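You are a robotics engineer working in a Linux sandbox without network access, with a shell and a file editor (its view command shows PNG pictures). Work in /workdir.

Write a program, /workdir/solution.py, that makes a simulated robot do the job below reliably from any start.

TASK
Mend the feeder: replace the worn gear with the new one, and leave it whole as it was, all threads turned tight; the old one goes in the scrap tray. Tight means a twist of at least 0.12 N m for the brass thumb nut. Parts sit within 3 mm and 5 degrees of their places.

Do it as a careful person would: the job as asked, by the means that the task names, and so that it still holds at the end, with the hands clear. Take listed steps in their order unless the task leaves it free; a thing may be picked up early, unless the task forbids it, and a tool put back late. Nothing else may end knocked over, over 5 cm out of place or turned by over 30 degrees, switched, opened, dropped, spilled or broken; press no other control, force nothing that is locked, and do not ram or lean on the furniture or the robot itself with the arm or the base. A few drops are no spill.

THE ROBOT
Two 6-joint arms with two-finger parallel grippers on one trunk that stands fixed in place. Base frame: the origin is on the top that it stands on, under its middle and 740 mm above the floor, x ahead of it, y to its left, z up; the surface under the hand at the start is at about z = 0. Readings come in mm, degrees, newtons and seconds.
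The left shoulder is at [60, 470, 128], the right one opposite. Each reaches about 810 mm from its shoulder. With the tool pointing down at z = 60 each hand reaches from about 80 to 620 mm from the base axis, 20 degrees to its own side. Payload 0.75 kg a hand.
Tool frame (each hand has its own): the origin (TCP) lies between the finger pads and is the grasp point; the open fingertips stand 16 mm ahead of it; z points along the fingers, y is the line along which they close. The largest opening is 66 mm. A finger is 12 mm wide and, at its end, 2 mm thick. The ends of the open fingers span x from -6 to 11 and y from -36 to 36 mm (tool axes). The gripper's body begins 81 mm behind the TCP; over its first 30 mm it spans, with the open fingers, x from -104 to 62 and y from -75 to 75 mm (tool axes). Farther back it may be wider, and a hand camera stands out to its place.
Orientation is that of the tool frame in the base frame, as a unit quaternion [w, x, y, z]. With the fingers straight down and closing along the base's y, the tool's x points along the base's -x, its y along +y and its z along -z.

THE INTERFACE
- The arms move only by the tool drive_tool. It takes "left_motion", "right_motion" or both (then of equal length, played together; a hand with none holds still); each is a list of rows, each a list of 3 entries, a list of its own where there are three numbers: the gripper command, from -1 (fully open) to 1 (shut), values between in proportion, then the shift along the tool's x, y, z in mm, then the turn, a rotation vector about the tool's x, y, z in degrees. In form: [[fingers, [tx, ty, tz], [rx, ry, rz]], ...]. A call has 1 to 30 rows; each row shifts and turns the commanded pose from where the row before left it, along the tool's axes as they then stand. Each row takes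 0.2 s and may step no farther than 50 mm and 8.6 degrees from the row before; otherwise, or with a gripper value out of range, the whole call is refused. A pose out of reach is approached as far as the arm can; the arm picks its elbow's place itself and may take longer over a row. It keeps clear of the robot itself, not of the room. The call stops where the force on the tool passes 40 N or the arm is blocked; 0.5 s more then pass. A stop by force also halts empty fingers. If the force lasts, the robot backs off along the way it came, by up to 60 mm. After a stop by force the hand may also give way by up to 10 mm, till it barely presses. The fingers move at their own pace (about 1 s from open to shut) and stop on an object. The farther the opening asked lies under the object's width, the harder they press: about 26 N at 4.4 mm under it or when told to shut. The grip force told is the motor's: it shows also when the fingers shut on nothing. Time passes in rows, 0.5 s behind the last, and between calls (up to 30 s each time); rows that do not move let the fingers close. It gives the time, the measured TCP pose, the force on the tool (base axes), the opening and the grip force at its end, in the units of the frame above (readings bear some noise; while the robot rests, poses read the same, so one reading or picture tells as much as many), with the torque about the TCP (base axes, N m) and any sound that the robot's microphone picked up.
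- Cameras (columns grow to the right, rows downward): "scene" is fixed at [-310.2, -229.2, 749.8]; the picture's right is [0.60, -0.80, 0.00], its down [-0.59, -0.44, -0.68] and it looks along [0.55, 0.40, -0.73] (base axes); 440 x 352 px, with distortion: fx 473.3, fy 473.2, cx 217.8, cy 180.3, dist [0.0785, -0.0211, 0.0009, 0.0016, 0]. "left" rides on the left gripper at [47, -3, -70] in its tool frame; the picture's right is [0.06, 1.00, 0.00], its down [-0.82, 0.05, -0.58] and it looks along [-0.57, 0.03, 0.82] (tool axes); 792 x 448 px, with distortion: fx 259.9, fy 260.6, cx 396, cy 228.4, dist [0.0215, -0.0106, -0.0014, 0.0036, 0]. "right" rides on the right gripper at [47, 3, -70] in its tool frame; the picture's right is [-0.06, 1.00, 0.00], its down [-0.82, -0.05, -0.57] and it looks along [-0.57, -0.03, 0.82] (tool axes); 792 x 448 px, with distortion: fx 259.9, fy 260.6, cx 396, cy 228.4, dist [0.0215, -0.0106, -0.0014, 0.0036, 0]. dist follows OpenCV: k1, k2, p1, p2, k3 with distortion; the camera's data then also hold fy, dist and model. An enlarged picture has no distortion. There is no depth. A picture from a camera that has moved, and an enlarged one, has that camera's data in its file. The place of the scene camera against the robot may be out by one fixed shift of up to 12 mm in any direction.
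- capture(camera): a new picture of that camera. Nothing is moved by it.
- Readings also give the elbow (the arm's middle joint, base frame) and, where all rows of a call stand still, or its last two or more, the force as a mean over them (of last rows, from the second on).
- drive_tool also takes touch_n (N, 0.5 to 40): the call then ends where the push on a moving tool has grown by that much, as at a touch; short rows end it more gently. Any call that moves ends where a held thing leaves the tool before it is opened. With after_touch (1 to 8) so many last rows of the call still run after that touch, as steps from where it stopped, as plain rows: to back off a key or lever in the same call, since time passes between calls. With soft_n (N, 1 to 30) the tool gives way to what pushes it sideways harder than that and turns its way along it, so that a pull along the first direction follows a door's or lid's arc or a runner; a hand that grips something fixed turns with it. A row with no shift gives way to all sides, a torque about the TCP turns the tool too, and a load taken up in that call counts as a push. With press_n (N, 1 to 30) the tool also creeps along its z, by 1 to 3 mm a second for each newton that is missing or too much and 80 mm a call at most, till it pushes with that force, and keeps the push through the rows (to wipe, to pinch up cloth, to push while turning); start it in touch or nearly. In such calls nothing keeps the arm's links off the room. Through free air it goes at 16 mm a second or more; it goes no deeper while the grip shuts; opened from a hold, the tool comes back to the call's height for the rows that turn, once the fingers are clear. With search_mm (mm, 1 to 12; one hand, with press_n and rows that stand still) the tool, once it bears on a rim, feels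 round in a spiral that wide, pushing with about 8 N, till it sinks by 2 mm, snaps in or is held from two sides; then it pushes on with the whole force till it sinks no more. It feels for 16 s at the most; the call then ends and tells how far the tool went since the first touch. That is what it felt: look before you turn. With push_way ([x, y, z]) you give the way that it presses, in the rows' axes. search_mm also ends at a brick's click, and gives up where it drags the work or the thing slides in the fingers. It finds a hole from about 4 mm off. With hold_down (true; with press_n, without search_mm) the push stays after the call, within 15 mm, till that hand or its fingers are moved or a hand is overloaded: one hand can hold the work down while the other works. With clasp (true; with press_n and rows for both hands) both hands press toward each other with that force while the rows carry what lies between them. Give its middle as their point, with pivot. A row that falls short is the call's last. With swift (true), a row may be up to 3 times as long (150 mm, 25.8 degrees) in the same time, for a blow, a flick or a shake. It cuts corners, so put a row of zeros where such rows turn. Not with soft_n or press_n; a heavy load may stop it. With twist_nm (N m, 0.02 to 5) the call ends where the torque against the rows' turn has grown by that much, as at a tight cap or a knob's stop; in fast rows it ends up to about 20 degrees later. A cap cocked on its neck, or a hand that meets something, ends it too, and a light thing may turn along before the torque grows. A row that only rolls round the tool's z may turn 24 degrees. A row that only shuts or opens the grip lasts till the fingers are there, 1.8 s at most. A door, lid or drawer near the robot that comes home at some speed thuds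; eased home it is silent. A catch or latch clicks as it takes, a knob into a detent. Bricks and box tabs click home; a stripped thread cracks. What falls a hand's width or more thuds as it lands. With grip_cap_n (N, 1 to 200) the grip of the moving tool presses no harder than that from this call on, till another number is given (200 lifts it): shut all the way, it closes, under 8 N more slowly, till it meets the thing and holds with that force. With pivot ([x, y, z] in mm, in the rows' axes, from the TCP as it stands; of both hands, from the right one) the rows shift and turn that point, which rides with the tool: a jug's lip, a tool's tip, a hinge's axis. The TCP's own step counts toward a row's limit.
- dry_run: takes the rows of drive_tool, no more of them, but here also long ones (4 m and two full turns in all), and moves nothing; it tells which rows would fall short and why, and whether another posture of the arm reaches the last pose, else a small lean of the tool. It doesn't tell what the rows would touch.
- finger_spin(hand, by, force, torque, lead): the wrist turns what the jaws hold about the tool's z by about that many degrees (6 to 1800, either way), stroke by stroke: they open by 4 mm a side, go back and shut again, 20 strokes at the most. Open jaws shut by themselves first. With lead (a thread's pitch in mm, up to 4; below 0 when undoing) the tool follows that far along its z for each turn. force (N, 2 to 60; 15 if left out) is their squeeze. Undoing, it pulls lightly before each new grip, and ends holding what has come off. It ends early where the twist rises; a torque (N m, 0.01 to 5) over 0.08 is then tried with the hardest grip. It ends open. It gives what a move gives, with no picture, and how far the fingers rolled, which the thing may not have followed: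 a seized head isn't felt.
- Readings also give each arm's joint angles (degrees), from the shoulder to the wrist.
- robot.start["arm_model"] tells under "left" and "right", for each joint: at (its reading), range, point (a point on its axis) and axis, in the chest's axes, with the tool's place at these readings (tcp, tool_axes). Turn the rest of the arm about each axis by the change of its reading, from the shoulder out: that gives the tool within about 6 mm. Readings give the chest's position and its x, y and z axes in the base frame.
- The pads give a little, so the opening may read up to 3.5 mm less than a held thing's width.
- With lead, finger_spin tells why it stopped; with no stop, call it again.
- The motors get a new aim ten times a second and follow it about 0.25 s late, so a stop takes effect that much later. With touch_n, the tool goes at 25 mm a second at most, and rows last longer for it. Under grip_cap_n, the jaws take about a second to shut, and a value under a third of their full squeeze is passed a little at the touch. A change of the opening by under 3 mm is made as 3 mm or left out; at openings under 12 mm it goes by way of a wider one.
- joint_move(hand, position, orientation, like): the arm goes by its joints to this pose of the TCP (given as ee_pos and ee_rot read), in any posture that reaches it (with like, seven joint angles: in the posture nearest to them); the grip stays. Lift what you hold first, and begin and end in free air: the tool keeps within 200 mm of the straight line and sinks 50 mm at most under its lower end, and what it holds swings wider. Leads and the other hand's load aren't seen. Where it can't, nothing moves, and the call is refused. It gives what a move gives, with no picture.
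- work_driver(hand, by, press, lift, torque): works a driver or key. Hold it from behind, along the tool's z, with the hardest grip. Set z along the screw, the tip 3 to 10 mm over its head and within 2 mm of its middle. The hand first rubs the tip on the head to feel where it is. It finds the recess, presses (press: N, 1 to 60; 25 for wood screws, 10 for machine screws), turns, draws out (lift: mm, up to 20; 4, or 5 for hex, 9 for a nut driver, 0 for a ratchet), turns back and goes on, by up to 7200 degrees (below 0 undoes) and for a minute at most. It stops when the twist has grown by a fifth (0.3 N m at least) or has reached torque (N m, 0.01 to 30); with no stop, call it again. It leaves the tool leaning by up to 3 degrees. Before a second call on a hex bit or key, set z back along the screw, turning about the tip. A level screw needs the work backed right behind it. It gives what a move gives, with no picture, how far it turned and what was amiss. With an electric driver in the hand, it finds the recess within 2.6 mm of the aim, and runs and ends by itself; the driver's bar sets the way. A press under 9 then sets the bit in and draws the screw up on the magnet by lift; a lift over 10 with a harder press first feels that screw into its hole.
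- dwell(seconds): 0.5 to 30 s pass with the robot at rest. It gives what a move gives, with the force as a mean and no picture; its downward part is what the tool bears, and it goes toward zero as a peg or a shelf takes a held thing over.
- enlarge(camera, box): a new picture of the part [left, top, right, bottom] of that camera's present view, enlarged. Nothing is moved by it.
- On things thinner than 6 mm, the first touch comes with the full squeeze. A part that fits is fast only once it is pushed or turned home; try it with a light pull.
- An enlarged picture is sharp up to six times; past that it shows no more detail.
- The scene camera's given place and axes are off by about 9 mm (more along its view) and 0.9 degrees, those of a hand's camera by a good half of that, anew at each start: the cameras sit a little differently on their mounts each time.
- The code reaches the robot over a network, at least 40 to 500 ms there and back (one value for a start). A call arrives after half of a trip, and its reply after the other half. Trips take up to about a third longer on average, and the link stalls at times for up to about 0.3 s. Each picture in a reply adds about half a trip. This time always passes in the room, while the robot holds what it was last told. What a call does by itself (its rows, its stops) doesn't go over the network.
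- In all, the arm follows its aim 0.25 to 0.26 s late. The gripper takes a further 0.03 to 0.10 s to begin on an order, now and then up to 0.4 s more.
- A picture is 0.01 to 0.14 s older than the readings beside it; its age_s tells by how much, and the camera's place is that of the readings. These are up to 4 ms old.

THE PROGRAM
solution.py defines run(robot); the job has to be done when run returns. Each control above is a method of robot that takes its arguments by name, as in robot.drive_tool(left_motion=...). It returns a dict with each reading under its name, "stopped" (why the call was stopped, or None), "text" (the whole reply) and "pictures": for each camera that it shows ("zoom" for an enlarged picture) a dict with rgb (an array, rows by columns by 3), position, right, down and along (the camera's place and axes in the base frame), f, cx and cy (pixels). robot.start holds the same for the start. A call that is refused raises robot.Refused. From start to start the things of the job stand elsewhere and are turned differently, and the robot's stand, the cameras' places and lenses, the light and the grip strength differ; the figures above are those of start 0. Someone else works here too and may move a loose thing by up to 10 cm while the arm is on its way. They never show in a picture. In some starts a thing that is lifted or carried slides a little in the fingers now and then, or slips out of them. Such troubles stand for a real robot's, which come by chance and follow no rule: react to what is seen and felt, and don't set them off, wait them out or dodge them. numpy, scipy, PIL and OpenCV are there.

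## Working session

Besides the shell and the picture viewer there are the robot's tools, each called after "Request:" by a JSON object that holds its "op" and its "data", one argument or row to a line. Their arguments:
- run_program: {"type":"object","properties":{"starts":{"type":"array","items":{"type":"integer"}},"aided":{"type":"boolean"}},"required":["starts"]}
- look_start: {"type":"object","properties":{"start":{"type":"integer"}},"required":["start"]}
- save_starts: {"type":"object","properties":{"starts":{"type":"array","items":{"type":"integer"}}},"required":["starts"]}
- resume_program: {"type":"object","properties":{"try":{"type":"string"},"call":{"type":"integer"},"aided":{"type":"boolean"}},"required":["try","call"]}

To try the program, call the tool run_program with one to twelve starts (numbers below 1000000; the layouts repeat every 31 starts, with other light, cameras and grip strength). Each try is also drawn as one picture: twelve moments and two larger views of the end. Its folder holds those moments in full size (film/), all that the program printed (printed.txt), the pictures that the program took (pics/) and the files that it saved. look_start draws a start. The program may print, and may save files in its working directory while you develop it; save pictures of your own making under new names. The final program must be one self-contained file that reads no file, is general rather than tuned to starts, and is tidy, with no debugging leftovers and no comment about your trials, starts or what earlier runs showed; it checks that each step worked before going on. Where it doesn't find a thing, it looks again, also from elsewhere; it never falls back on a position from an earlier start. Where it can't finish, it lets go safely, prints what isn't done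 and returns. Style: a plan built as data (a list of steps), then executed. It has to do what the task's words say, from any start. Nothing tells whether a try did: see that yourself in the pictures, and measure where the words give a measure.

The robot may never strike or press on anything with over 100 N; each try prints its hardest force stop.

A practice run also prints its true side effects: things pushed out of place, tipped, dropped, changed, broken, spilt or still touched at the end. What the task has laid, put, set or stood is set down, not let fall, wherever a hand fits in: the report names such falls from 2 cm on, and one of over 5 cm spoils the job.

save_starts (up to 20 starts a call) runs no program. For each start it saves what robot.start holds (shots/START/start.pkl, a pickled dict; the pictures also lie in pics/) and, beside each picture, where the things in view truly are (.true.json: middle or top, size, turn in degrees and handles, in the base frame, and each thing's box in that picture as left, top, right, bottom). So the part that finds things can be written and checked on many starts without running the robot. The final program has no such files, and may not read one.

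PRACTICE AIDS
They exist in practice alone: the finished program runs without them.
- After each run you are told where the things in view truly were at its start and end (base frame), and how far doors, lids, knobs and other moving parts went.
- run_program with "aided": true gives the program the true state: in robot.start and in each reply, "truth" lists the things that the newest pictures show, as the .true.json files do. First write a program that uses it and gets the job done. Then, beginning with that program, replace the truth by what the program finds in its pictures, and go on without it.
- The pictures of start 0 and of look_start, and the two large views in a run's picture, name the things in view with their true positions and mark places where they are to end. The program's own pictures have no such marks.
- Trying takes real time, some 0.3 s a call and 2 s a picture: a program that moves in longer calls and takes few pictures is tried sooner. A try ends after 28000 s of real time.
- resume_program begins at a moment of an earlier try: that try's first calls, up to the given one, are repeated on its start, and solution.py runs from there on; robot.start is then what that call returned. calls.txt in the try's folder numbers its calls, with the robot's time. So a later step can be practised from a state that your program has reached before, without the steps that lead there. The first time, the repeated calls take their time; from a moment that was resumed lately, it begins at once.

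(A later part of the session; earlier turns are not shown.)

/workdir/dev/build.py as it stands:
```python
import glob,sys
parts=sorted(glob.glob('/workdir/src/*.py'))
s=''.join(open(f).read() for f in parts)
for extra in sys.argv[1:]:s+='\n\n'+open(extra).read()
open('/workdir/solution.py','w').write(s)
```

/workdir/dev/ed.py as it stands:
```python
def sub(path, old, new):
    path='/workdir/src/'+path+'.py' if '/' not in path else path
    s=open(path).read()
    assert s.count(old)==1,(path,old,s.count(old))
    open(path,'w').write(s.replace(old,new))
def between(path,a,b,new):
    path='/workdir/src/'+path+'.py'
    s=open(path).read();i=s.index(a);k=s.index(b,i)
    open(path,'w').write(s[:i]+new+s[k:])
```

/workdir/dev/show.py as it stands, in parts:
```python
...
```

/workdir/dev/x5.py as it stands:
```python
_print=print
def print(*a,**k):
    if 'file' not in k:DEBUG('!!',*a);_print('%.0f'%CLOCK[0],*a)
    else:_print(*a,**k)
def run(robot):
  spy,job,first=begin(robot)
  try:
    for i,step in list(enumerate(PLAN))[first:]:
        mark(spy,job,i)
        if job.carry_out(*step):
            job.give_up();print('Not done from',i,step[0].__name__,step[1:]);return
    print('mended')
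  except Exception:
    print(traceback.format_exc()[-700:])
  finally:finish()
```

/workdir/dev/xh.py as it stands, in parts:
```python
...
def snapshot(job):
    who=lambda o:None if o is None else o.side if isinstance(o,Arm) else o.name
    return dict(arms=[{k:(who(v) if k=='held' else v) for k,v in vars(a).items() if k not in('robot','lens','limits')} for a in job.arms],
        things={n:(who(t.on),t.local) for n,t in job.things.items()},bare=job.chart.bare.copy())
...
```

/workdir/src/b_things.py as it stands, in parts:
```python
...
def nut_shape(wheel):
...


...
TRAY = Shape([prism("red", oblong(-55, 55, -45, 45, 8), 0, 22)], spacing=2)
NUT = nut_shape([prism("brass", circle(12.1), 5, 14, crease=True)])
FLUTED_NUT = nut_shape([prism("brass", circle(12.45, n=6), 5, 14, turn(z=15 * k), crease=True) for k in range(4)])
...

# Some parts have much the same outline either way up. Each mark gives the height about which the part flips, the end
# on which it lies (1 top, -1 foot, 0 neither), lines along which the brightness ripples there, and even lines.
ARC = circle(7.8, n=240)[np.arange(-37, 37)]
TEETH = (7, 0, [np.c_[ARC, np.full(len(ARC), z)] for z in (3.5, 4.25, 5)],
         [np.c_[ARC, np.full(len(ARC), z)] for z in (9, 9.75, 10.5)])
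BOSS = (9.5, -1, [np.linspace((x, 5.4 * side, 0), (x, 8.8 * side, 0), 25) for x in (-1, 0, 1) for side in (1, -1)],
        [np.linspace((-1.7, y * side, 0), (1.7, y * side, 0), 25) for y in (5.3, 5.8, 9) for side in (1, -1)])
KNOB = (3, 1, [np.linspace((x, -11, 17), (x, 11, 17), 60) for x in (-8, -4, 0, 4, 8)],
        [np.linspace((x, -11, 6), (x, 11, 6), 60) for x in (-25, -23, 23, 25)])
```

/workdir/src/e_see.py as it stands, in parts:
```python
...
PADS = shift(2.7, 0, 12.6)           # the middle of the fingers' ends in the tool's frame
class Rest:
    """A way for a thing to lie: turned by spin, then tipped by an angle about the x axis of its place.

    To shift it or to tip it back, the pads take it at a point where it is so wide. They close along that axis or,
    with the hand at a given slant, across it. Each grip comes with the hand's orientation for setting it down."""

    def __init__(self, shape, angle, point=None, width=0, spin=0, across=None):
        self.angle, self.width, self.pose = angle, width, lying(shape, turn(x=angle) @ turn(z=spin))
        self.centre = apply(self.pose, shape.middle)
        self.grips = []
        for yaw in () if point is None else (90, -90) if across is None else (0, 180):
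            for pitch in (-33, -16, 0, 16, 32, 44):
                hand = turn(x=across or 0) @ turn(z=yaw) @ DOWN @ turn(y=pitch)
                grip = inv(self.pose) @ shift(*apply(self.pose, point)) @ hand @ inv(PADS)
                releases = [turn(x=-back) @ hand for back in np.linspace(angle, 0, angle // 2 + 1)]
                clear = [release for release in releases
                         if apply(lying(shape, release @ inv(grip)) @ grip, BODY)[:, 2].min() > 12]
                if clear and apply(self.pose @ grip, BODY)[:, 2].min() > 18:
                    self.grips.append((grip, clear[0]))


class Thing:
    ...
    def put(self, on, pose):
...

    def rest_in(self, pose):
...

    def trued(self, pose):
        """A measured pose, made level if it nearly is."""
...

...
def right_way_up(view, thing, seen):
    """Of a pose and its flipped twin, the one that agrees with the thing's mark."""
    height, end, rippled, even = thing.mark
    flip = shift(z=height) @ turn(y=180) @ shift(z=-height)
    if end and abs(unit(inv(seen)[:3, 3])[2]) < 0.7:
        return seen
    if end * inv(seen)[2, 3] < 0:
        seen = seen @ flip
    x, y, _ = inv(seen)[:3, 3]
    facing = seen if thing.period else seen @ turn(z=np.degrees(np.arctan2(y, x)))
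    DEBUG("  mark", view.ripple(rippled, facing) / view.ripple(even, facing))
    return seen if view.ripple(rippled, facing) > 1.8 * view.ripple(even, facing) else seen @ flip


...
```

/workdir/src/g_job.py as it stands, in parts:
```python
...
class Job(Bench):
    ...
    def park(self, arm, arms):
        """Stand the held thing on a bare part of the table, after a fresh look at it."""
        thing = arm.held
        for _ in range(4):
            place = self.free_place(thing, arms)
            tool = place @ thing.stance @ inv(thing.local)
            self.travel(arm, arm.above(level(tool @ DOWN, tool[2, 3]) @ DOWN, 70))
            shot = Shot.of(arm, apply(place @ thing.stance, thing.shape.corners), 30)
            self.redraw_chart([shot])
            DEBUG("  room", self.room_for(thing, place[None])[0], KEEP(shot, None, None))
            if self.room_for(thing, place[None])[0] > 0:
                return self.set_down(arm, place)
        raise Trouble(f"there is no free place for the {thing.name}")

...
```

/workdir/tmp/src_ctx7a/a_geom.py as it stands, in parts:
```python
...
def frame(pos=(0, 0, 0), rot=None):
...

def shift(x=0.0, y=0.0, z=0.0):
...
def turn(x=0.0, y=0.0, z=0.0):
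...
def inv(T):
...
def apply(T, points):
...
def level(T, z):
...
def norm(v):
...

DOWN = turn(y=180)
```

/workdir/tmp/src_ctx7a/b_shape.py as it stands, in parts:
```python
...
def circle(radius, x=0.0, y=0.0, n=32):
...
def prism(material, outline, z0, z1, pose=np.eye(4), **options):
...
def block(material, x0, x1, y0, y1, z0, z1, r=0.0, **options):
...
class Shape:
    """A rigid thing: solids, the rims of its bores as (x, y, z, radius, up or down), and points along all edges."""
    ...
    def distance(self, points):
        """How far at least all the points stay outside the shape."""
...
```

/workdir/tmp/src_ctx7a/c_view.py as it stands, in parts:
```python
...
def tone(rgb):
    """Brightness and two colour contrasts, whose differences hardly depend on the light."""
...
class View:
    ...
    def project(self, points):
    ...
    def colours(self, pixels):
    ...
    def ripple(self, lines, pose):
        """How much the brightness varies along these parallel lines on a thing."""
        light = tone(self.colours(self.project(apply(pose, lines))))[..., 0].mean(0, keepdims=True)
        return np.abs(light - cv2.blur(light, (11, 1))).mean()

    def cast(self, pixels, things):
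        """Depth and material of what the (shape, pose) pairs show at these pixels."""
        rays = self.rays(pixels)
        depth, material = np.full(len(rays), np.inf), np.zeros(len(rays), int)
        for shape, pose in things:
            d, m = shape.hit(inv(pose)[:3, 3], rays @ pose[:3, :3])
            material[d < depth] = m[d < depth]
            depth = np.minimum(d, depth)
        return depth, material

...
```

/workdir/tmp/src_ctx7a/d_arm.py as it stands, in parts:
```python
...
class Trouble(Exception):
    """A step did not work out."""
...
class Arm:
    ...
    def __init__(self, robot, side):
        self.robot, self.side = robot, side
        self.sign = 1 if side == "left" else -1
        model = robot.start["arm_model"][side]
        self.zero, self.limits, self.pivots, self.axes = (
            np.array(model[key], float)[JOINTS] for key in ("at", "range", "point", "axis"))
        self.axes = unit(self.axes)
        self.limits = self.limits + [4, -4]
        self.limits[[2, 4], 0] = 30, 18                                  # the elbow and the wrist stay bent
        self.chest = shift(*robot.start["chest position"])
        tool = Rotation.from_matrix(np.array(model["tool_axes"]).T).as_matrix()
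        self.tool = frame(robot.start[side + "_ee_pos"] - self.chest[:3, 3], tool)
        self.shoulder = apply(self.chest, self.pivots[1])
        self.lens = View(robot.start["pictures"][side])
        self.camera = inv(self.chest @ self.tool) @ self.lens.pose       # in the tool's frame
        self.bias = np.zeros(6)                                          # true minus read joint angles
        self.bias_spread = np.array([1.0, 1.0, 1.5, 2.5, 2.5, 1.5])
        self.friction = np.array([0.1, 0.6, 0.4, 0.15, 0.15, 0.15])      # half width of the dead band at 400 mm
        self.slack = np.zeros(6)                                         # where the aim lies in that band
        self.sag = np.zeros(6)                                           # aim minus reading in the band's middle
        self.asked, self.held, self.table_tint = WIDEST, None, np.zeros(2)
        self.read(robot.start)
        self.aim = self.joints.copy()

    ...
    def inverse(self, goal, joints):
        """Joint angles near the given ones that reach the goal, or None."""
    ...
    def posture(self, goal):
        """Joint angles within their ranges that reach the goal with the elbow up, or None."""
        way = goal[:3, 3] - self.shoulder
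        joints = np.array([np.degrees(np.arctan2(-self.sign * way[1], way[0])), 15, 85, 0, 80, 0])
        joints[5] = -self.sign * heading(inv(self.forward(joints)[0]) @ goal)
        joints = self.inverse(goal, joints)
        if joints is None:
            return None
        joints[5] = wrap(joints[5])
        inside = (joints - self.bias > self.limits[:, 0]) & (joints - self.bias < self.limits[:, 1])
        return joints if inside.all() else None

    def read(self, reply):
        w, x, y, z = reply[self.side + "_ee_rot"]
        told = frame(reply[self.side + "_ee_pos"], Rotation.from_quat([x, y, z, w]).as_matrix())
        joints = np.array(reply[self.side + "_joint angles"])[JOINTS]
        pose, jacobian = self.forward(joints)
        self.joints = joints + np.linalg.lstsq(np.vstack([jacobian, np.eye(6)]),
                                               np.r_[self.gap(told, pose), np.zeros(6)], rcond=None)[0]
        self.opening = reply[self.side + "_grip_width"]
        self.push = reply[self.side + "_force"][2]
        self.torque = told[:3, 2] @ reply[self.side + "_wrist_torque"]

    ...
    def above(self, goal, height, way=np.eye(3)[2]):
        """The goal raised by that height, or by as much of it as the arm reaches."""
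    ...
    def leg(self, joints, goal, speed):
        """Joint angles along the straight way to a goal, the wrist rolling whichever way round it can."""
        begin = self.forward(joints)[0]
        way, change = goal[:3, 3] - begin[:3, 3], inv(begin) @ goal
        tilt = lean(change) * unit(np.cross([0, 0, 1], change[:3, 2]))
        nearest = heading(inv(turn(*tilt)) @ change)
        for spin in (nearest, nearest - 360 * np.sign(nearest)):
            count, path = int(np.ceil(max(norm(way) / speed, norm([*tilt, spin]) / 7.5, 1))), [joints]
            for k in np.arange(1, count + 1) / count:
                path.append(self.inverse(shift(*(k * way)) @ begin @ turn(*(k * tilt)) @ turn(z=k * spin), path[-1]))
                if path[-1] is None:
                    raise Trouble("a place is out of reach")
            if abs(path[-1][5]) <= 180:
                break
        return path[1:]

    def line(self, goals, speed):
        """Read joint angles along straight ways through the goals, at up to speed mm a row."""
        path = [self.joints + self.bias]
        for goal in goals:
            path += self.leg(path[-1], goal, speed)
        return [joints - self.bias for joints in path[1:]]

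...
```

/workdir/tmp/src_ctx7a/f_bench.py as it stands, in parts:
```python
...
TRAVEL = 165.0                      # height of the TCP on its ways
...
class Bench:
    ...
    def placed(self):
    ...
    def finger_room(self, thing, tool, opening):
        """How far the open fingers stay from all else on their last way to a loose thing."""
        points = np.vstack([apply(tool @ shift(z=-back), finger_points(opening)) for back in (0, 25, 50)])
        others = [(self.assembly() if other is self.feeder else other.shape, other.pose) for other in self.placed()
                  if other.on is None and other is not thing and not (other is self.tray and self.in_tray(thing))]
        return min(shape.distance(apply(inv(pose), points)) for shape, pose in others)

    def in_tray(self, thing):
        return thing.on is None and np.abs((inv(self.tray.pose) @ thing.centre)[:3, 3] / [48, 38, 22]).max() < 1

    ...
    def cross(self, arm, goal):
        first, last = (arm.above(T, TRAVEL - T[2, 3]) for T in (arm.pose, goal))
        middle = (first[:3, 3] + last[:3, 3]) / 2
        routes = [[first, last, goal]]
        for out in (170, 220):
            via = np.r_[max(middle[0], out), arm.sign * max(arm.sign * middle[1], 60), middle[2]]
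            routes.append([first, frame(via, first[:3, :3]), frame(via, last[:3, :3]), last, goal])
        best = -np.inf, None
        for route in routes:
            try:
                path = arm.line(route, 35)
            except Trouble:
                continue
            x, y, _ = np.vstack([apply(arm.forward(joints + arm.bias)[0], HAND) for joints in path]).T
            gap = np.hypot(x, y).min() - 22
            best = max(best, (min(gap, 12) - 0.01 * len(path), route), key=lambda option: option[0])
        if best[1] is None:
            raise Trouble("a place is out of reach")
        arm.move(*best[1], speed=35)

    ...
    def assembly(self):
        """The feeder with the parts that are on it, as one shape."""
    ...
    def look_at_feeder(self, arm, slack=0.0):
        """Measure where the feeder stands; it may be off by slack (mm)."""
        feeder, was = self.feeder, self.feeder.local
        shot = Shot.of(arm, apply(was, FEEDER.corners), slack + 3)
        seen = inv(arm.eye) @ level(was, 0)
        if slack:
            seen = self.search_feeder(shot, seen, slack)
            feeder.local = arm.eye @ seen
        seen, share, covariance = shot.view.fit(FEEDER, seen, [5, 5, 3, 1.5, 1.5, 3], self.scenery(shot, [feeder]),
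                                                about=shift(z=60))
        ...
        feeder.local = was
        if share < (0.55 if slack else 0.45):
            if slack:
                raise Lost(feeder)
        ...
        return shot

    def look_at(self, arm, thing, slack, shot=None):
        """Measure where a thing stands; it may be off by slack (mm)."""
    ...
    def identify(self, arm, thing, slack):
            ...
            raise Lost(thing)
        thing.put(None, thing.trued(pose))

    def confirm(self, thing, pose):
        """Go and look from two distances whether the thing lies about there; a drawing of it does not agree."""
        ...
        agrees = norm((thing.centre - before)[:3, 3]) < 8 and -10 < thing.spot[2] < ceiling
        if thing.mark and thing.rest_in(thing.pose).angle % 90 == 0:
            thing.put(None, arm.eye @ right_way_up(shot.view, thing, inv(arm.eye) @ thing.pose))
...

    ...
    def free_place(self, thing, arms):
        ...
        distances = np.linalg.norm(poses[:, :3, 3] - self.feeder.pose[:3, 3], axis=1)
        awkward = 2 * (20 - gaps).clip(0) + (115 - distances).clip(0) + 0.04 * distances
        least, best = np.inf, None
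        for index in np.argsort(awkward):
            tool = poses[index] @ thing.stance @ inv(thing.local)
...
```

```bash
cd /workdir; PYTHONPATH=dev python3 - <<'E'
from ed import *
# marks
between('b_things','# Some parts have much the same','ARC = ','''# Some parts have much the same outline either way up. Each mark gives the height about which the part flips, the end
# that bears it (1 top, -1 foot, 0 neither), and how much more the brightness ripples along its lines than along even ones.
''')
sub('b_things','TEETH = (7, 0, [','TEETH = (7, 0, 1, [')
sub('b_things','BOSS = (9.5, -1, [','BOSS = (9.5, -1, 5, [')
sub('b_things','KNOB = (3, 1, [','KNOB = (3, 1, 2.5, [')
sub('e_see','height, end, rippled, even = thing.mark','height, end, ratio, rippled, even = thing.mark')
sub('e_see','> 1.8 * view.ripple(even','> ratio * view.ripple(even')
between('c_view','        """How much the brightness varies','    def cast','''        """How much the brightness varies along most of these lines on a thing."""
        light = tone(self.colours(self.project(apply(pose, lines))))[..., 0]
        return np.percentile(np.abs(light - cv2.blur(light, (11, 1))).mean(1), 30)

''')
sub('f_bench','if thing.mark and thing.rest_in(thing.pose).angle % 90 == 0:','if thing.mark:')
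sub('f_bench','''        thing.put(None, thing.trued(pose))
''','''        thing.put(None, thing.trued(pose))
        self.look_at(arm, thing, 3, shot)
''')
sub('f_bench','if share < (0.55 if slack else 0.45):','if share < (0.55 if slack else 0.72):')
# joint limits along the way
sub('d_arm','''        self.zero, self.limits, self.pivots, self.axes = (''','''        self.zero, self.stops, self.pivots, self.axes = (''')
between('d_arm','        self.limits = self.limits + [4, -4]','        self.chest','''        self.limits = self.stops + [4, -4]
        self.limits[2:5, 0], self.limits[3, 1] = (30, -100, 18), 100     # the elbow and the wrist stay bent one way
''')
between('d_arm','        inside = (joints - self.bias > self.limits','    def read','''        return joints if self.within(self.limits, joints) else None

    def within(self, limits, joints):
        return np.abs(np.clip(joints - self.bias, *limits.T) - (joints - self.bias)).max() < 1

''')
between('d_arm','        for spin in (nearest, nearest - 360','    def line','''        far = norm(way) > 50 or abs(nearest) > 10
        for spin in (nearest, nearest - 360 * np.sign(nearest))[:1 + far]:
            count, path = int(np.ceil(max(norm(way) / speed, norm([*tilt, spin]) / 7.5, 1))), [joints]
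            for k in np.arange(1, count + 1) / count:
                path.append(self.inverse(shift(*(k * way)) @ begin @ turn(*(k * tilt)) @ turn(z=k * spin), path[-1]))
                if path[-1] is None or not self.within(self.stops, path[-1]):
                    break
            else:
                return path[1:]
        raise Trouble("a place is out of reach")

''')
between('f_bench','        first, last = (arm.above(T, TRAVEL','        best = -np.inf','''        ends = [arm.above(T, TRAVEL - T[2, 3]) for T in (arm.pose, goal)]
        first, last = (T if arm.posture(plumb(T)) is None else plumb(T) for T in ends)
        middle = (first[:3, 3] + last[:3, 3]) / 2
        ways = [[]]
        for out in (170, 220):
            via = np.r_[max(middle[0], out), arm.sign * max(arm.sign * middle[1], 60), middle[2]]
            ways.append([frame(via, first[:3, :3]), frame(via, last[:3, :3])])
        routes = [[ends[0], first, *way, last, ends[1], goal] for way in ways]
''')
sub('a_geom','DOWN = turn(y=180)\n','''DOWN = turn(y=180)


def plumb(tool):
    """The nearest pose of a tool that points straight down."""
    return level(tool @ DOWN, tool[2, 3]) @ DOWN
''')
sub('g_job','arm.above(level(tool @ DOWN, tool[2, 3]) @ DOWN, 70)','arm.above(plumb(tool), 70)')
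# grips from any side
between('e_see','        for yaw in () if point is None','                clear = [release','''        tipping = (90, 270) if across is None else (0, 180)
        for yaw in () if point is None else range(0, 360, 30) if angle % 180 and shape.size < 30 else tipping:
            for pitch in (-33, -16, 0, 16, 32, 44):
                hand = turn(x=across or 0) @ turn(z=yaw) @ DOWN @ turn(y=pitch)
                grip = inv(self.pose) @ shift(*apply(self.pose, point)) @ hand @ inv(PADS)
                backs = np.linspace(angle, 0, angle // 2 + 1) if yaw in tipping else [0]
                releases = [turn(x=-back) @ hand for back in backs]
''')
sub('e_see','''To shift it or to tip it back, the pads take it at a point where it is so wide. They close along that axis or,
    with the hand at a given slant, across it. Each grip comes with the hand's orientation for setting it down."""''',
'''The pads take it at a point where it is so wide. To tip it back they close along that axis or, with the hand at
    a given slant, across it; a small thing can be shifted from any side. Each grip comes with the hand's orientation
    for setting it down."""''')
# tray walls
sub('b_things','NUT = nut_shape([prism("brass", circle(12.1)','''TRAY_WALLS = Shape([block("red", *sides, 0, 22) for sides in
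                    ((-55, -49, -43, 43), (49, 55, -43, 43), (-53, 53, -45, -39), (-53, 53, 39, 45))], spacing=10)
NUT = nut_shape([prism("brass", circle(12.1)''')
between('f_bench','        others = [(self.assembly() if other is self.feeder','    def in_tray','''        shapes = {self.feeder: self.assembly(), self.tray: TRAY_WALLS}
        return min(shapes.get(other, other.shape).distance(apply(inv(other.pose), points))
                   for other in self.placed() if other.on is None and other is not thing)

''')
sub('f_bench','''+ (115 - distances).clip(0) + 0.04 * distances
''','''+ (115 - distances).clip(0) + 0.04 * distances
        awkward += 0.15 * (110 - poses[:, 0, 3]).clip(0)                 # the table's edge is near there
''')
sub('/workdir/dev/xh.py',"if k not in('robot','lens','limits')","if k not in('robot','lens','limits','stops')")
E
cd dev; cat t3.py; time python3 t3.py | tail -30; cat sight.py
```

```text
from sight import *
t=time.time();T=make_things();print(time.time()-t)
for t in T[:7]:
    for r in t.rests:
        print(t.name,r.angle,' '.join('%.0f>%.0f(%.0f,%.0f)'%(lean(r.pose@g@DOWN),lean(rel@inv(g)),apply(r.pose@g,finger_shape(r.width+11).corners)[:,2].min(),
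           apply(lying(t.shape,rel@inv(g))@g,finger_shape(r.width).corners)[:,2].min()) for g,rel in r.grips))
0.7251832485198975
feeder 0 
scrap tray 0 
new gear 0 33>0(3,3) 16>0(4,4) 0>0(6,6) 16>0(4,4) 32>0(4,4) 33>0(3,3) 16>0(4,4) 0>0(6,6) 16>0(4,4) 32>0(4,4)
new gear 90 33>90(2,2) 16>90(3,3) 0>90(4,4) 16>90(3,3) 32>90(3,3) 33>90(2,2) 16>90(3,3) 0>90(4,4) 16>90(3,3) 32>90(3,3) 33>90(2,2) 16>90(3,3) 0>90(4,4) 16>90(3,3) 32>90(3,3) 33>18(2,4) 16>34(3,5) 0>50(4,5) 16>66(3,5) 32>84(3,3) 33>90(2,2) 16>90(3,3) 0>90(4,4) 16>90(3,3) 32>90(3,3) 33>90(2,2) 16>90(3,3) 0>90(4,4) 16>90(3,3) 32>90(3,3) 33>90(2,2) 16>90(3,3) 0>90(4,4) 16>90(3,3) 32>90(3,3) 33>90(2,2) 16>90(3,3) 0>90(4,4) 16>90(3,3) 32>90(3,3) 33>90(2,2) 16>90(3,3) 0>90(4,4) 16>90(3,3) 32>90(3,3) 33>74(2,3) 16>58(3,4) 0>42(4,4) 16>26(3,3) 32>10(3,2) 33>90(2,2) 16>90(3,3) 0>90(4,4) 16>90(3,3) 32>90(3,3) 33>90(2,2) 16>90(3,3) 0>90(4,4) 16>90(3,3) 32>90(3,3)
new gear 180 33>108(3,4) 16>124(4,6) 0>140(6,6) 16>156(4,6) 32>172(4,4) 33>164(3,4) 16>146(4,5) 0>130(6,5) 16>116(4,4) 32>100(4,3)
worn gear 0 33>0(3,3) 16>0(4,4) 0>0(6,6) 16>0(4,4) 32>0(4,4) 33>0(3,3) 16>0(4,4) 0>0(6,6) 16>0(4,4) 32>0(4,4)
worn gear 90 33>90(2,2) 16>90(3,3) 0>90(4,4) 16>90(3,3) 32>90(3,3) 33>90(2,2) 16>90(3,3) 0>90(4,4) 16>90(3,3) 32>90(3,3) 33>90(2,2) 16>90(3,3) 0>90(4,4) 16>90(3,3) 32>90(3,3) 33>18(2,4) 16>34(3,5) 0>50(4,5) 16>66(3,5) 32>84(3,3) 33>90(2,2) 16>90(3,3) 0>90(4,4) 16>90(3,3) 32>90(3,3) 33>90(2,2) 16>90(3,3) 0>90(4,4) 16>90(3,3) 32>90(3,3) 33>90(2,2) 16>90(3,3) 0>90(4,4) 16>90(3,3) 32>90(3,3) 33>90(2,2) 16>90(3,3) 0>90(4,4) 16>90(3,3) 32>90(3,3) 33>90(2,2) 16>90(3,3) 0>90(4,4) 16>90(3,3) 32>90(3,3) 33>74(2,3) 16>58(3,4) 0>42(4,4) 16>26(3,3) 32>10(3,2) 33>90(2,2) 16>90(3,3) 0>90(4,4) 16>90(3,3) 32>90(3,3) 33>90(2,2) 16>90(3,3) 0>90(4,4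) 16>90(3,3) 32>90(3,3)
lever 0 33>0(9,9) 16>0(10,10) 0>0(12,12) 16>0(10,10) 32>0(10,10) 33>0(9,9) 16>0(10,10) 0>0(12,12) 16>0(10,10) 32>0(10,10)
lever 57 34>8(5,-0) 19>2(6,-1) 10>0(7,-1) 19>2(6,-1) 33>10(5,0) 34>8(5,-0) 19>2(6,-1) 10>0(7,-1) 19>2(6,-1) 33>10(5,0)
lever 90 33>14(13,16) 16>28(14,18) 0>44(15,20) 16>60(14,19) 32>78(13,16) 33>66(13,18) 16>48(14,19) 0>32(15,18) 16>18(14,16) 32>4(13,12)
lever 180 33>140(10,7) 16>132(11,6) 0>128(13,6) 16>132(12,6) 32>140(11,7) 33>140(10,7) 16>132(11,6) 0>128(13,6) 16>132(12,6) 32>140(11,7)
cover 0 33>0(8,8) 16>0(9,9) 0>0(10,10) 16>0(9,9) 32>0(9,9) 33>0(8,8) 16>0(9,9) 0>0(10,10) 16>0(9,9) 32>0(9,9)
cover 124 46>48(10,12) 37>42(11,11) 34>38(12,11) 37>42(11,11) 45>48(11,12) 46>48(10,12) 37>42(11,11) 34>38(12,11) 37>42(11,11) 45>48(11,12)
cover 180 33>140(9,-1) 16>132(10,-2) 0>128(11,-1) 16>134(10,-1) 32>142(9,0) 33>140(9,-1) 16>132(10,-2) 0>128(11,-1) 16>134(10,-1) 32>142(9,0)
first nut 0 33>0(5,5) 16>0(6,6) 0>0(8,8) 16>0(6,6) 32>0(6,6) 33>0(5,5) 16>0(6,6) 0>0(8,8) 16>0(6,6) 32>0(6,6)
first nut 43 33>43(6,6) 16>43(7,7) 0>43(9,9) 16>43(8,8) 32>43(7,7) 33>43(6,6) 16>43(7,7) 0>43(9,9) 16>43(8,8) 32>43(7,7) 33>43(6,6) 16>43(7,7) 0>43(9,9) 16>43(8,8) 32>43(7,7) 33>0(6,6) 16>0(7,5) 0>4(9,5) 16>18(8,6) 32>35(7,7) 33>43(6,6) 16>43(7,7) 0>43(9,9) 16>43(8,8) 32>43(7,7) 33>43(6,6) 16>43(7,7) 0>43(9,9) 16>43(8,8) 32>43(7,7) 33>43(6,6) 16>43(7,7) 0>43(9,9) 16>43(8,8) 32>43(7,7) 33>43(6,6) 16>43(7,7) 0>43(9,9) 16>43(8,8) 32>43(7,7) 33>43(6,6) 16>43(7,7) 0>43(9,9) 16>43(8,8) 32>43(7,7) 33>27(6,6) 16>10(7,5) 0>0(9,4) 16>0(8,4) 32>0(7,6) 33>43(6,6) 16>43(7,7) 0>43(9,9) 16>43(8,8) 32>43(7,7) 33>43(6,6) 16>43(7,7) 0>43(9,9) 16>43(8,8) 32>43(7,7)
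first nut 90 33>90(6,6) 16>90(7,7) 0>90(9,9) 16>90(7,7) 32>90(7,7) 33>90(6,6) 16>90(7,7) 0>90(9,9) 16>90(7,7) 32>90(7,7) 33>90(6,6) 16>90(7,7) 0>90(9,9) 16>90(7,7) 32>90(7,7) 33>18(6,6) 16>34(7,6) 0>50(9,7) 16>66(7,7) 32>82(7,7) 33>90(6,6) 16>90(7,7) 0>90(9,9) 16>90(7,7) 32>90(7,7) 33>90(6,6) 16>90(7,7) 0>90(9,9) 16>90(7,7) 32>90(7,7) 33>90(6,6) 16>90(7,7) 0>90(9,9) 16>90(7,7) 32>90(7,7) 33>90(6,6) 16>90(7,7) 0>90(9,9) 16>90(7,7) 32>90(7,7) 33>90(6,6) 16>90(7,7) 0>90(9,9) 16>90(7,7) 32>90(7,7) 33>72(6,6) 16>56(7,6) 0>40(9,6) 16>24(7,5) 32>10(7,4) 33>90(6,6) 16>90(7,7) 0>90(9,9) 16>90(7,7) 32>90(7,7) 33>90(6,6) 16>90(7,7) 0>90(9,9) 16>90(7,7) 32>90(7,7)
first nut 180 33>106(2,8) 16>122(3,9) 0>140(4,8) 16>156(3,6) 32>172(2,3) 33>164(2,4) 16>146(3,7) 0>128(4,8) 16>114(3,8) 32>98(2,7)
from lib import *
DEBUG=lambda *a:None
class FA:
    def __init__(s,e):s.camera=e['cam'];s.side=e['h'];s.table_tint=np.zeros(2)
class FS(Shot):
    def __init__(s,e):
        s.view=V(e);s.arm=FA(e);s.fingers=finger_shape(round(e['w']));s._eye=e['pose']@e['cam']
    @property
    def eye(s):return s._eye
def bench():
    b=Bench.__new__(Bench);b.arms=[];b.things={t.name:t for t in make_things()};b.feeder,b.tray=b.things['feeder'],b.things['scrap tray']
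    for t in b.things.values():
        if t.seat is not None and t.name!='new gear':t.on,t.local=b.feeder,t.seat
    b.chart,b.shots,b.assemblies=Chart(),[],{}
    return b
if __name__=='__main__':
    L=load(sys.argv[1]);b=bench()
    for i in sys.argv[2:]:
        sh=FS(L[int(i)]);thing=b.feeder;shape=b.assembly()
        others=b.scenery(sh,[thing,b.tray]+[t for t in b.things.values() if t.on is thing])
        for spot in sh.spots(thing)[:3]:
            guesses=[inv(sh.eye)@shift(*spot)@turn(z=yaw)@shift(*-thing.middle) for yaw in range(0,360,15)]
            t=time.time();sw=sh.view.sweep(shape,guesses,(0.7*thing.radius+4)*sh.view.f/apply(guesses[0],shape.middle)[2],others,2)
            print(i,spot,[(round(s,2),round(heading(sh.eye@p)),(sh.eye@p)[:3,3].round().tolist()) for s,p in sw[:4]],time.time()-t)
            seen,share,_=sh.view.locate(shape,guesses,0.7*thing.radius+4,[10,10,10,3,3,8],others,shift(*thing.middle),keep=1)
            print('   ',share,(sh.eye@seen)[:3,3],heading(sh.eye@seen),thing.middle,thing.radius)
real	0m2.148s
user	0m2.263s
sys	0m0.072s
```

```bash
cd /workdir; python3 dev/build.py dev/xh.py dev/x5.py
```

```text
(no output)
```

Request:
{"op": "resume_program", "data": {
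  "try": "035_start3",
  "call": 503
}}

```text
start 3: the program ran to its end; ended at 2068 s after 466 calls; force stops 0; side effects: none; picture: runs/036_start3/film.png
truly, at the start (base frame, mm): filament feeder middle [214.0, 43.0, 46.0], turned -59.0 degrees; new gear middle [121.0, 252.0, 16.0], turned -144.0 degrees; idler lever middle [214.0, 26.0, 68.0], turned -59.0 degrees; feeder cover middle [214.0, 43.0, 89.0], turned -59.0 degrees; brass thumb nut middle [196.0, 73.0, 93.0], turned -59.0 degrees; brass thumb nut middle [232.0, 13.0, 93.0], turned -59.0 degrees; worn gear middle [214.0, 43.0, 65.0], turned -59.0 degrees; scrap tray top [132.0, -117.0, 4.0], turned -70.0 degrees; feeder leaflet middle [415.0, 98.0, 133.0], turned -94.0 degrees; scrap tray middle [132.0, -117.0, 11.0], turned -70.0 degrees; spares board middle [157.0, 272.0, 8.0], turned -118.0 degrees
truly, at the end (base frame, mm): filament feeder middle [214.0, 43.0, 46.0], turned -62.0 degrees; new gear middle [214.0, 43.0, 65.0], turned 155.0 degrees; idler lever middle [213.0, 26.0, 68.0], turned -62.0 degrees; feeder cover middle [265.0, 338.0, 11.0], turned -26.0 degrees; brass thumb nut middle [133.0, 149.0, 7.0], turned 69.0 degrees; brass thumb nut middle [85.0, 97.0, 7.0], turned 67.0 degrees; worn gear middle [132.0, -116.0, 11.0], turned -126.0 degrees; scrap tray top [132.0, -117.0, 4.0], turned -70.0 degrees; spares board middle [157.0, 272.0, 8.0], turned -118.0 degrees; scrap tray middle [132.0, -117.0, 11.0], turned -70.0 degrees
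869 resume /workdir/runs/035_start3/state.pkl 11 0.0
911 Trouble: the cover is not to be seen.
1179 Trouble: the cover is not to be seen.
1477 Trouble: the cover cannot be found.
1539 Trouble: the cover is not to be seen.
1773 Trouble: the cover is not to be seen.
2059 Trouble: the cover cannot be found.
2068 Not done from 11 fit ('cover',)
```

```bash
cd /workdir; awk '/== step 12/{exit} {print}' runs/036_start3/debug.txt | grep -v "lower\|pull \|overview" | cut -c1-200 | head -70
```

```text
869 !! resume /workdir/runs/035_start3/state.pkl 11 0.00
871 == step 11 fit ('cover',) call 1
871   grip cost 255.77 slant 16.00 rest 180 to 132.00 room 8.68
877   cover 25 0.81 [ 2.52 -1.88 -0.68  0.04 -1.77  0.12] at [249.12 128.53  17.67] #0
879   cover 6 0.69 [ 0.4   0.58  0.55  0.05 -0.18 -0.03] at [248.76 127.92  17.11] #1
886   take cover [ 0.22  0.21  0.78 -0.51 -0.39 -0.28] -0.10
887   opening 28.80
891   place cover 44.45 [252. 336.] -30.00
895   room 8.79 #2
902   down cover [251.65 334.65   0.62] 130.31
911   identify cover [  0.4    0.35   3.71 -21.8 ] [215.07 336.59 -13.41] 0.64 #3
911 !! Trouble: the cover is not to be seen.
939   sighting cover 0.69 [326.68   1.15  -0.75] 87.91 2.26
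939   sighting cover 0.60 [115.52 -76.19   8.51] -158.60 0.48
939   sighting cover 0.58 [168.9   36.99  -2.37] 117.58 0.15
939   sighting cover 0.57 [352.24 120.84   0.96] 102.06 0.11
939   sighting cover 0.55 [ 69.71 298.64  -2.72] -119.44 0.22
948   identify cover [  0.47   0.45 -18.14 -25.79] [122.66 -77.72   7.22] 0.39 #10
957   identify cover [  0.16   0.46 -13.43   5.76] [178.07  20.38  16.98] 123.39 #11
961   identify cover [  0.36   0.35 -74.18 -72.6 ] [ 83.42 300.62  14.48] 123.90 #12
966   identify cover [ 0.53  0.64 15.54 69.94] [317.59  -5.49  16.29] 128.21 #13
966   cover 3 0.60 [ 0.29  4.75 -4.59  0.33 -0.56  0.54] at [315.33  -4.3   22.35] #14
969   cover 10 0.56 [-2.69  6.89 -9.37  0.27  0.08  0.1 ] at [311.26  -6.67  33.32] #15
969   mark 3.14
972   identify cover [  0.58   0.37  40.83 -30.26] [355.99  90.67  -4.66] 3.20 #16
972   cover 3 0.48 [ 0.15  0.1   0.94  0.26 -0.06  0.65] at [355.87  90.8   -3.71] #17
976   cover 10 0.31 [13.13 -3.38  1.26 -0.02 -0.02  1.22] at [356.81 104.33  -2.45] #18
976   sighting cover 0.95 [259.89 337.82  15.17] -27.50 124.12
976   sighting cover 0.85 [316.36 -14.03  12.19] -92.40 124.30
976   sighting cover 0.67 [334.3  240.02  16.29] -79.45 123.98
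976   sighting cover 0.66 [339.7  115.54  10.16] -77.70 123.68
976   sighting cover 0.65 [ 100.05 -134.86   14.33] -68.28 124.16
976   sighting cover 0.61 [-76.45 436.27  13.9 ] -1.11 123.90
976   sighting cover 0.58 [174.44 -24.33  16.28] -59.00 124.07
987   identify cover [  0.4    0.36   2.34 -19.74] [214.84 340.77  10.55] 0.85 #19
994   identify cover [  0.4    0.32 -53.98 -90.03] [ 115.38 -130.59   -4.21] 0.15 #20
998   identify cover [ 0.56  0.68 28.39 83.26] [328.51  10.79  18.95] 123.60 #21
998   cover 3 0.65 [ 4.92 -0.25  0.12 -0.26 -0.14 -0.1 ] at [328.8   15.7   18.72] #22
1003   cover 10 0.54 [-3.51 -3.78 -7.79  0.3   0.17  0.05] at [320.07  12.59  19.91] #23
1003   mark 2.40
1012   identify cover [  0.38   0.42 -59.13 -39.79] [326.31 271.65  19.16] 124.36 #24
1015   identify cover [  0.34   0.46 -77.14 -18.22] [336.43 112.85  15.28] 124.77 #25
1018   feeder 25 0.99 [ 1.74  0.44 -0.33  0.16 -0.48  0.33] at [204.19  41.33  -0.34] #26
1018   sighting cover 0.64 [216.61  64.48  58.26] 117.40 0.98
1025   identify cover [  0.31   0.37 -98.47 -28.58] [210.22  23.52  69.54] 119.32 #27
1049   sighting cover 0.68 [ 146.4  -161.03   -8.14] -158.30 0.28
1049   sighting cover 0.60 [119.42 -73.27   1.39] -158.39 0.20
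1058   identify cover [   0.21    0.43 -155.4   -35.45] [ 151.33 -150.66    9.77] 124.44 #34
1061   identify cover [  0.48   0.43 -12.29 -34.76] [123.82 -75.71   1.15] 0.58 #35
1061   sighting cover 0.88 [326.48   3.48  13.54] -92.23 127.05
1061   sighting cover 0.73 [257.39 343.38  14.83] -28.24 124.10
1061   sighting cover 0.62 [322.22 -37.65  12.25] -92.18 125.17
1061   sighting cover 0.58 [321.15 270.73  16.86] -95.07 123.99
1076   identify cover [  0.4    0.27   1.39 -57.44] [214.17 339.56   9.43] 0.83 #36
1080   identify cover [ 0.55  0.63 27.   63.47] [308.33 -43.79  25.32] 125.19 #37
1080   cover 3 0.63 [ 1.67  1.39 -1.5   0.02 -0.09  0.12] at [307.69 -41.92  27.17] #38
1083   cover 10 0.57 [ 4.55  6.43 -7.34  0.2   0.11  0.1 ] at [305.62 -37.17  36.61] #39
1083   mark 3.71
1092   identify cover [  0.58   0.37  41.19 -47.67] [337.73   8.71 -22.82] 1.76 #40
1092   cover 3 0.58 [ 0.38 -0.83 -1.7   0.16 -0.12 -0.05] at [338.57   9.06 -24.53] #41
1099   identify cover [  0.43   0.39 -36.39 -56.22] [330.1  271.66   2.89] 0.73 #42
1103   feeder 25 0.99 [-1.28  0.99  0.21  0.19  0.3  -0.12] at [201.38  45.55   0.23] #43
1131   sighting cover 0.64 [114.61 -78.19 -10.62] -158.34 0.81
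1131   sighting cover 0.60 [182.99  78.91  -2.45] -152.02 0.72
1131   sighting cover 0.57 [-88.43 242.52   1.17] 88.83 0.14
1131   sighting cover 0.55 [326.76 -38.7   -4.93] 87.85 0.29
1131   sighting cover 0.55 [ -79.53 -190.59    1.14] 91.45 0.30
1140   identify cover [  0.5    0.42   0.85 -40.71] [118.71 -75.    -9.13] 0.19 #50
1148   identify cover [  0.02   0.27 -38.59   1.74] [195.17  53.65  15.62] 124.01 #51
1153   identify cover [  0.44   0.39 -31.21 -43.84] [-85.81 247.71   7.01] 0.84 #52
```

```bash
cd /workdir/dev; python3 show.py 036_start3 3 19 36 21 -c 2 -h 330 -f; grep -n "Trouble" -B8 ../runs/036_start3/debug.txt | sed -n 10,22p | cut -c1-170
```

```text
--
90-1148   identify cover [  0.02   0.27 -38.59   1.74] [195.17  53.65  15.62] 124.01 #51
91-1153   identify cover [  0.44   0.39 -31.21 -43.84] [-85.81 247.71   7.01] 0.84 #52
92-1164   identify cover [  0.46   0.32 -21.68 -82.3 ] [ -77.62 -150.09   -1.45] 0.03 #53
93-1169   identify cover [ 0.57  0.6  34.29 41.82] [323.81 -37.8   27.09] 127.90 #54
94-1169   cover 3 0.40 [ 0.56  1.51  0.48  0.38 -1.57  0.95] at [323.64 -38.16  27.65] #55
95-1172   cover 10 0.54 [-0.27  1.86  3.24 -0.21  1.14 -0.9 ] at [319.95 -37.63  27.35] #56
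96-1172   grip cost 175.43 slant 34.00 rest 124 to 38.00 room 30.56
97-1179   cover 25 0.57 [-10.38   7.63  10.55  -0.03   0.16  -0.15] at [307.42 -26.67  27.77] #57
98:1179 !! Trouble: the cover is not to be seen.
--
180-1446   sighting cover 0.58 [321.04 234.86  15.95] 84.93 123.82
181-1446   sighting cover 0.57 [ 79.3  269.41  16.8 ] -119.48 123.92
```

View /workdir/tmp/m.png

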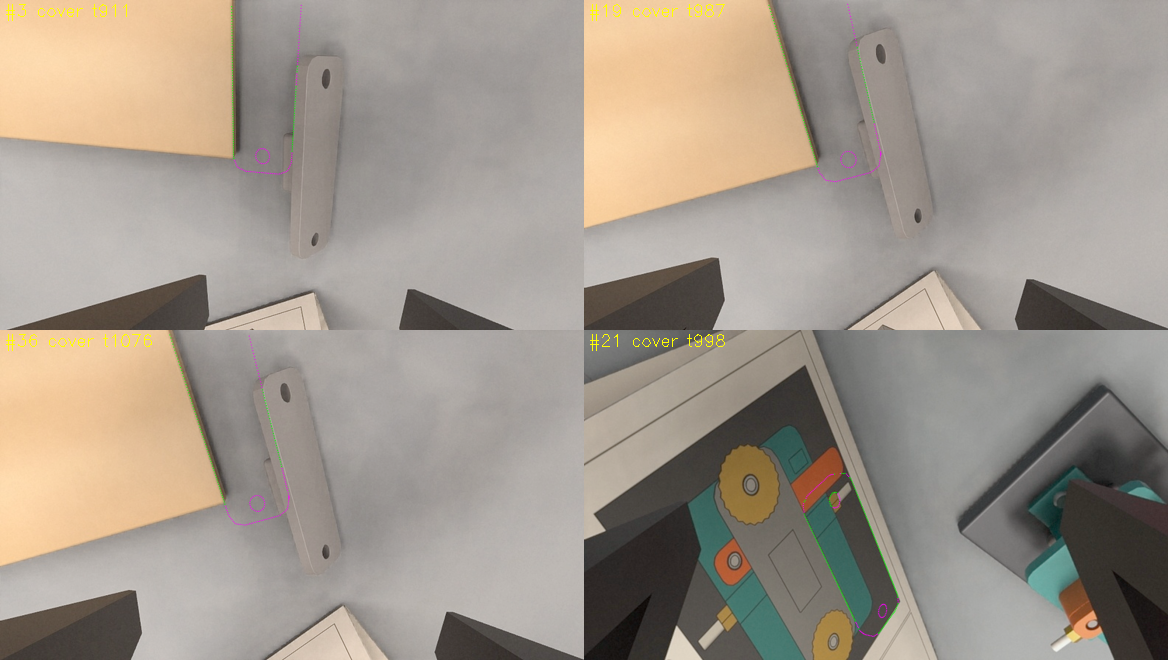

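```bash
cd /workdir; wc -l src/*.py dev/*.py; ls runs | tail -20
```

```text
    83 src/a_geom.py
   137 src/b_shape.py
    82 src/b_things.py
   191 src/c_view.py
   274 src/d_arm.py
   256 src/e_see.py
   385 src/f_bench.py
   490 src/g_job.py
    17 dev/an1.py
    22 dev/an10.py
     8 dev/an11.py
     4 dev/an12.py
     6 dev/an13.py
    30 dev/an14.py
     7 dev/an15.py
    16 dev/an16.py
    11 dev/an17.py
    25 dev/an18.py
    10 dev/an19.py
    10 dev/an2.py
    11 dev/an20.py
    13 dev/an21.py
    12 dev/an22.py
     9 dev/an23.py
    12 dev/an24.py
    15 dev/an3.py
    43 dev/an4.py
    32 dev/an5.py
    20 dev/an6.py
    15 dev/an7.py
     9 dev/an8.py
    31 dev/an9.py
    46 dev/ba.py
     5 dev/build.py
    11 dev/drift.py
     9 dev/ed.py
    38 dev/lib.py
    13 dev/mont.py
    13 dev/room.py
    14 dev/sheet.py
    14 dev/show.py
    26 dev/sight.py
    19 dev/sight2.py
    15 dev/summ.py
     6 dev/t1.py
    16 dev/t2.py
     6 dev/t3.py
    32 dev/t4.py
    35 dev/t5.py
    21 dev/t6.py
    23 dev/teeth.py
    45 dev/x1.py
    64 dev/x2.py
    15 dev/x3.py
    20 dev/x4.py
    15 dev/x5.py
    22 dev/x6.py
    16 dev/x7.py
    22 dev/x8.py
     8 dev/x9.py
    25 dev/xd.py
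    61 dev/xh.py
    70 dev/xl.py
  3031 total
031_start38
031_start41
031_start44
031_start45
031_start52
031_start53
031_start55
031_start56
031_start57
031_start89
032_start23
033_start23
034_start23
035_start0
035_start1
035_start2
035_start3
035_start4
035_start5
036_start3
```

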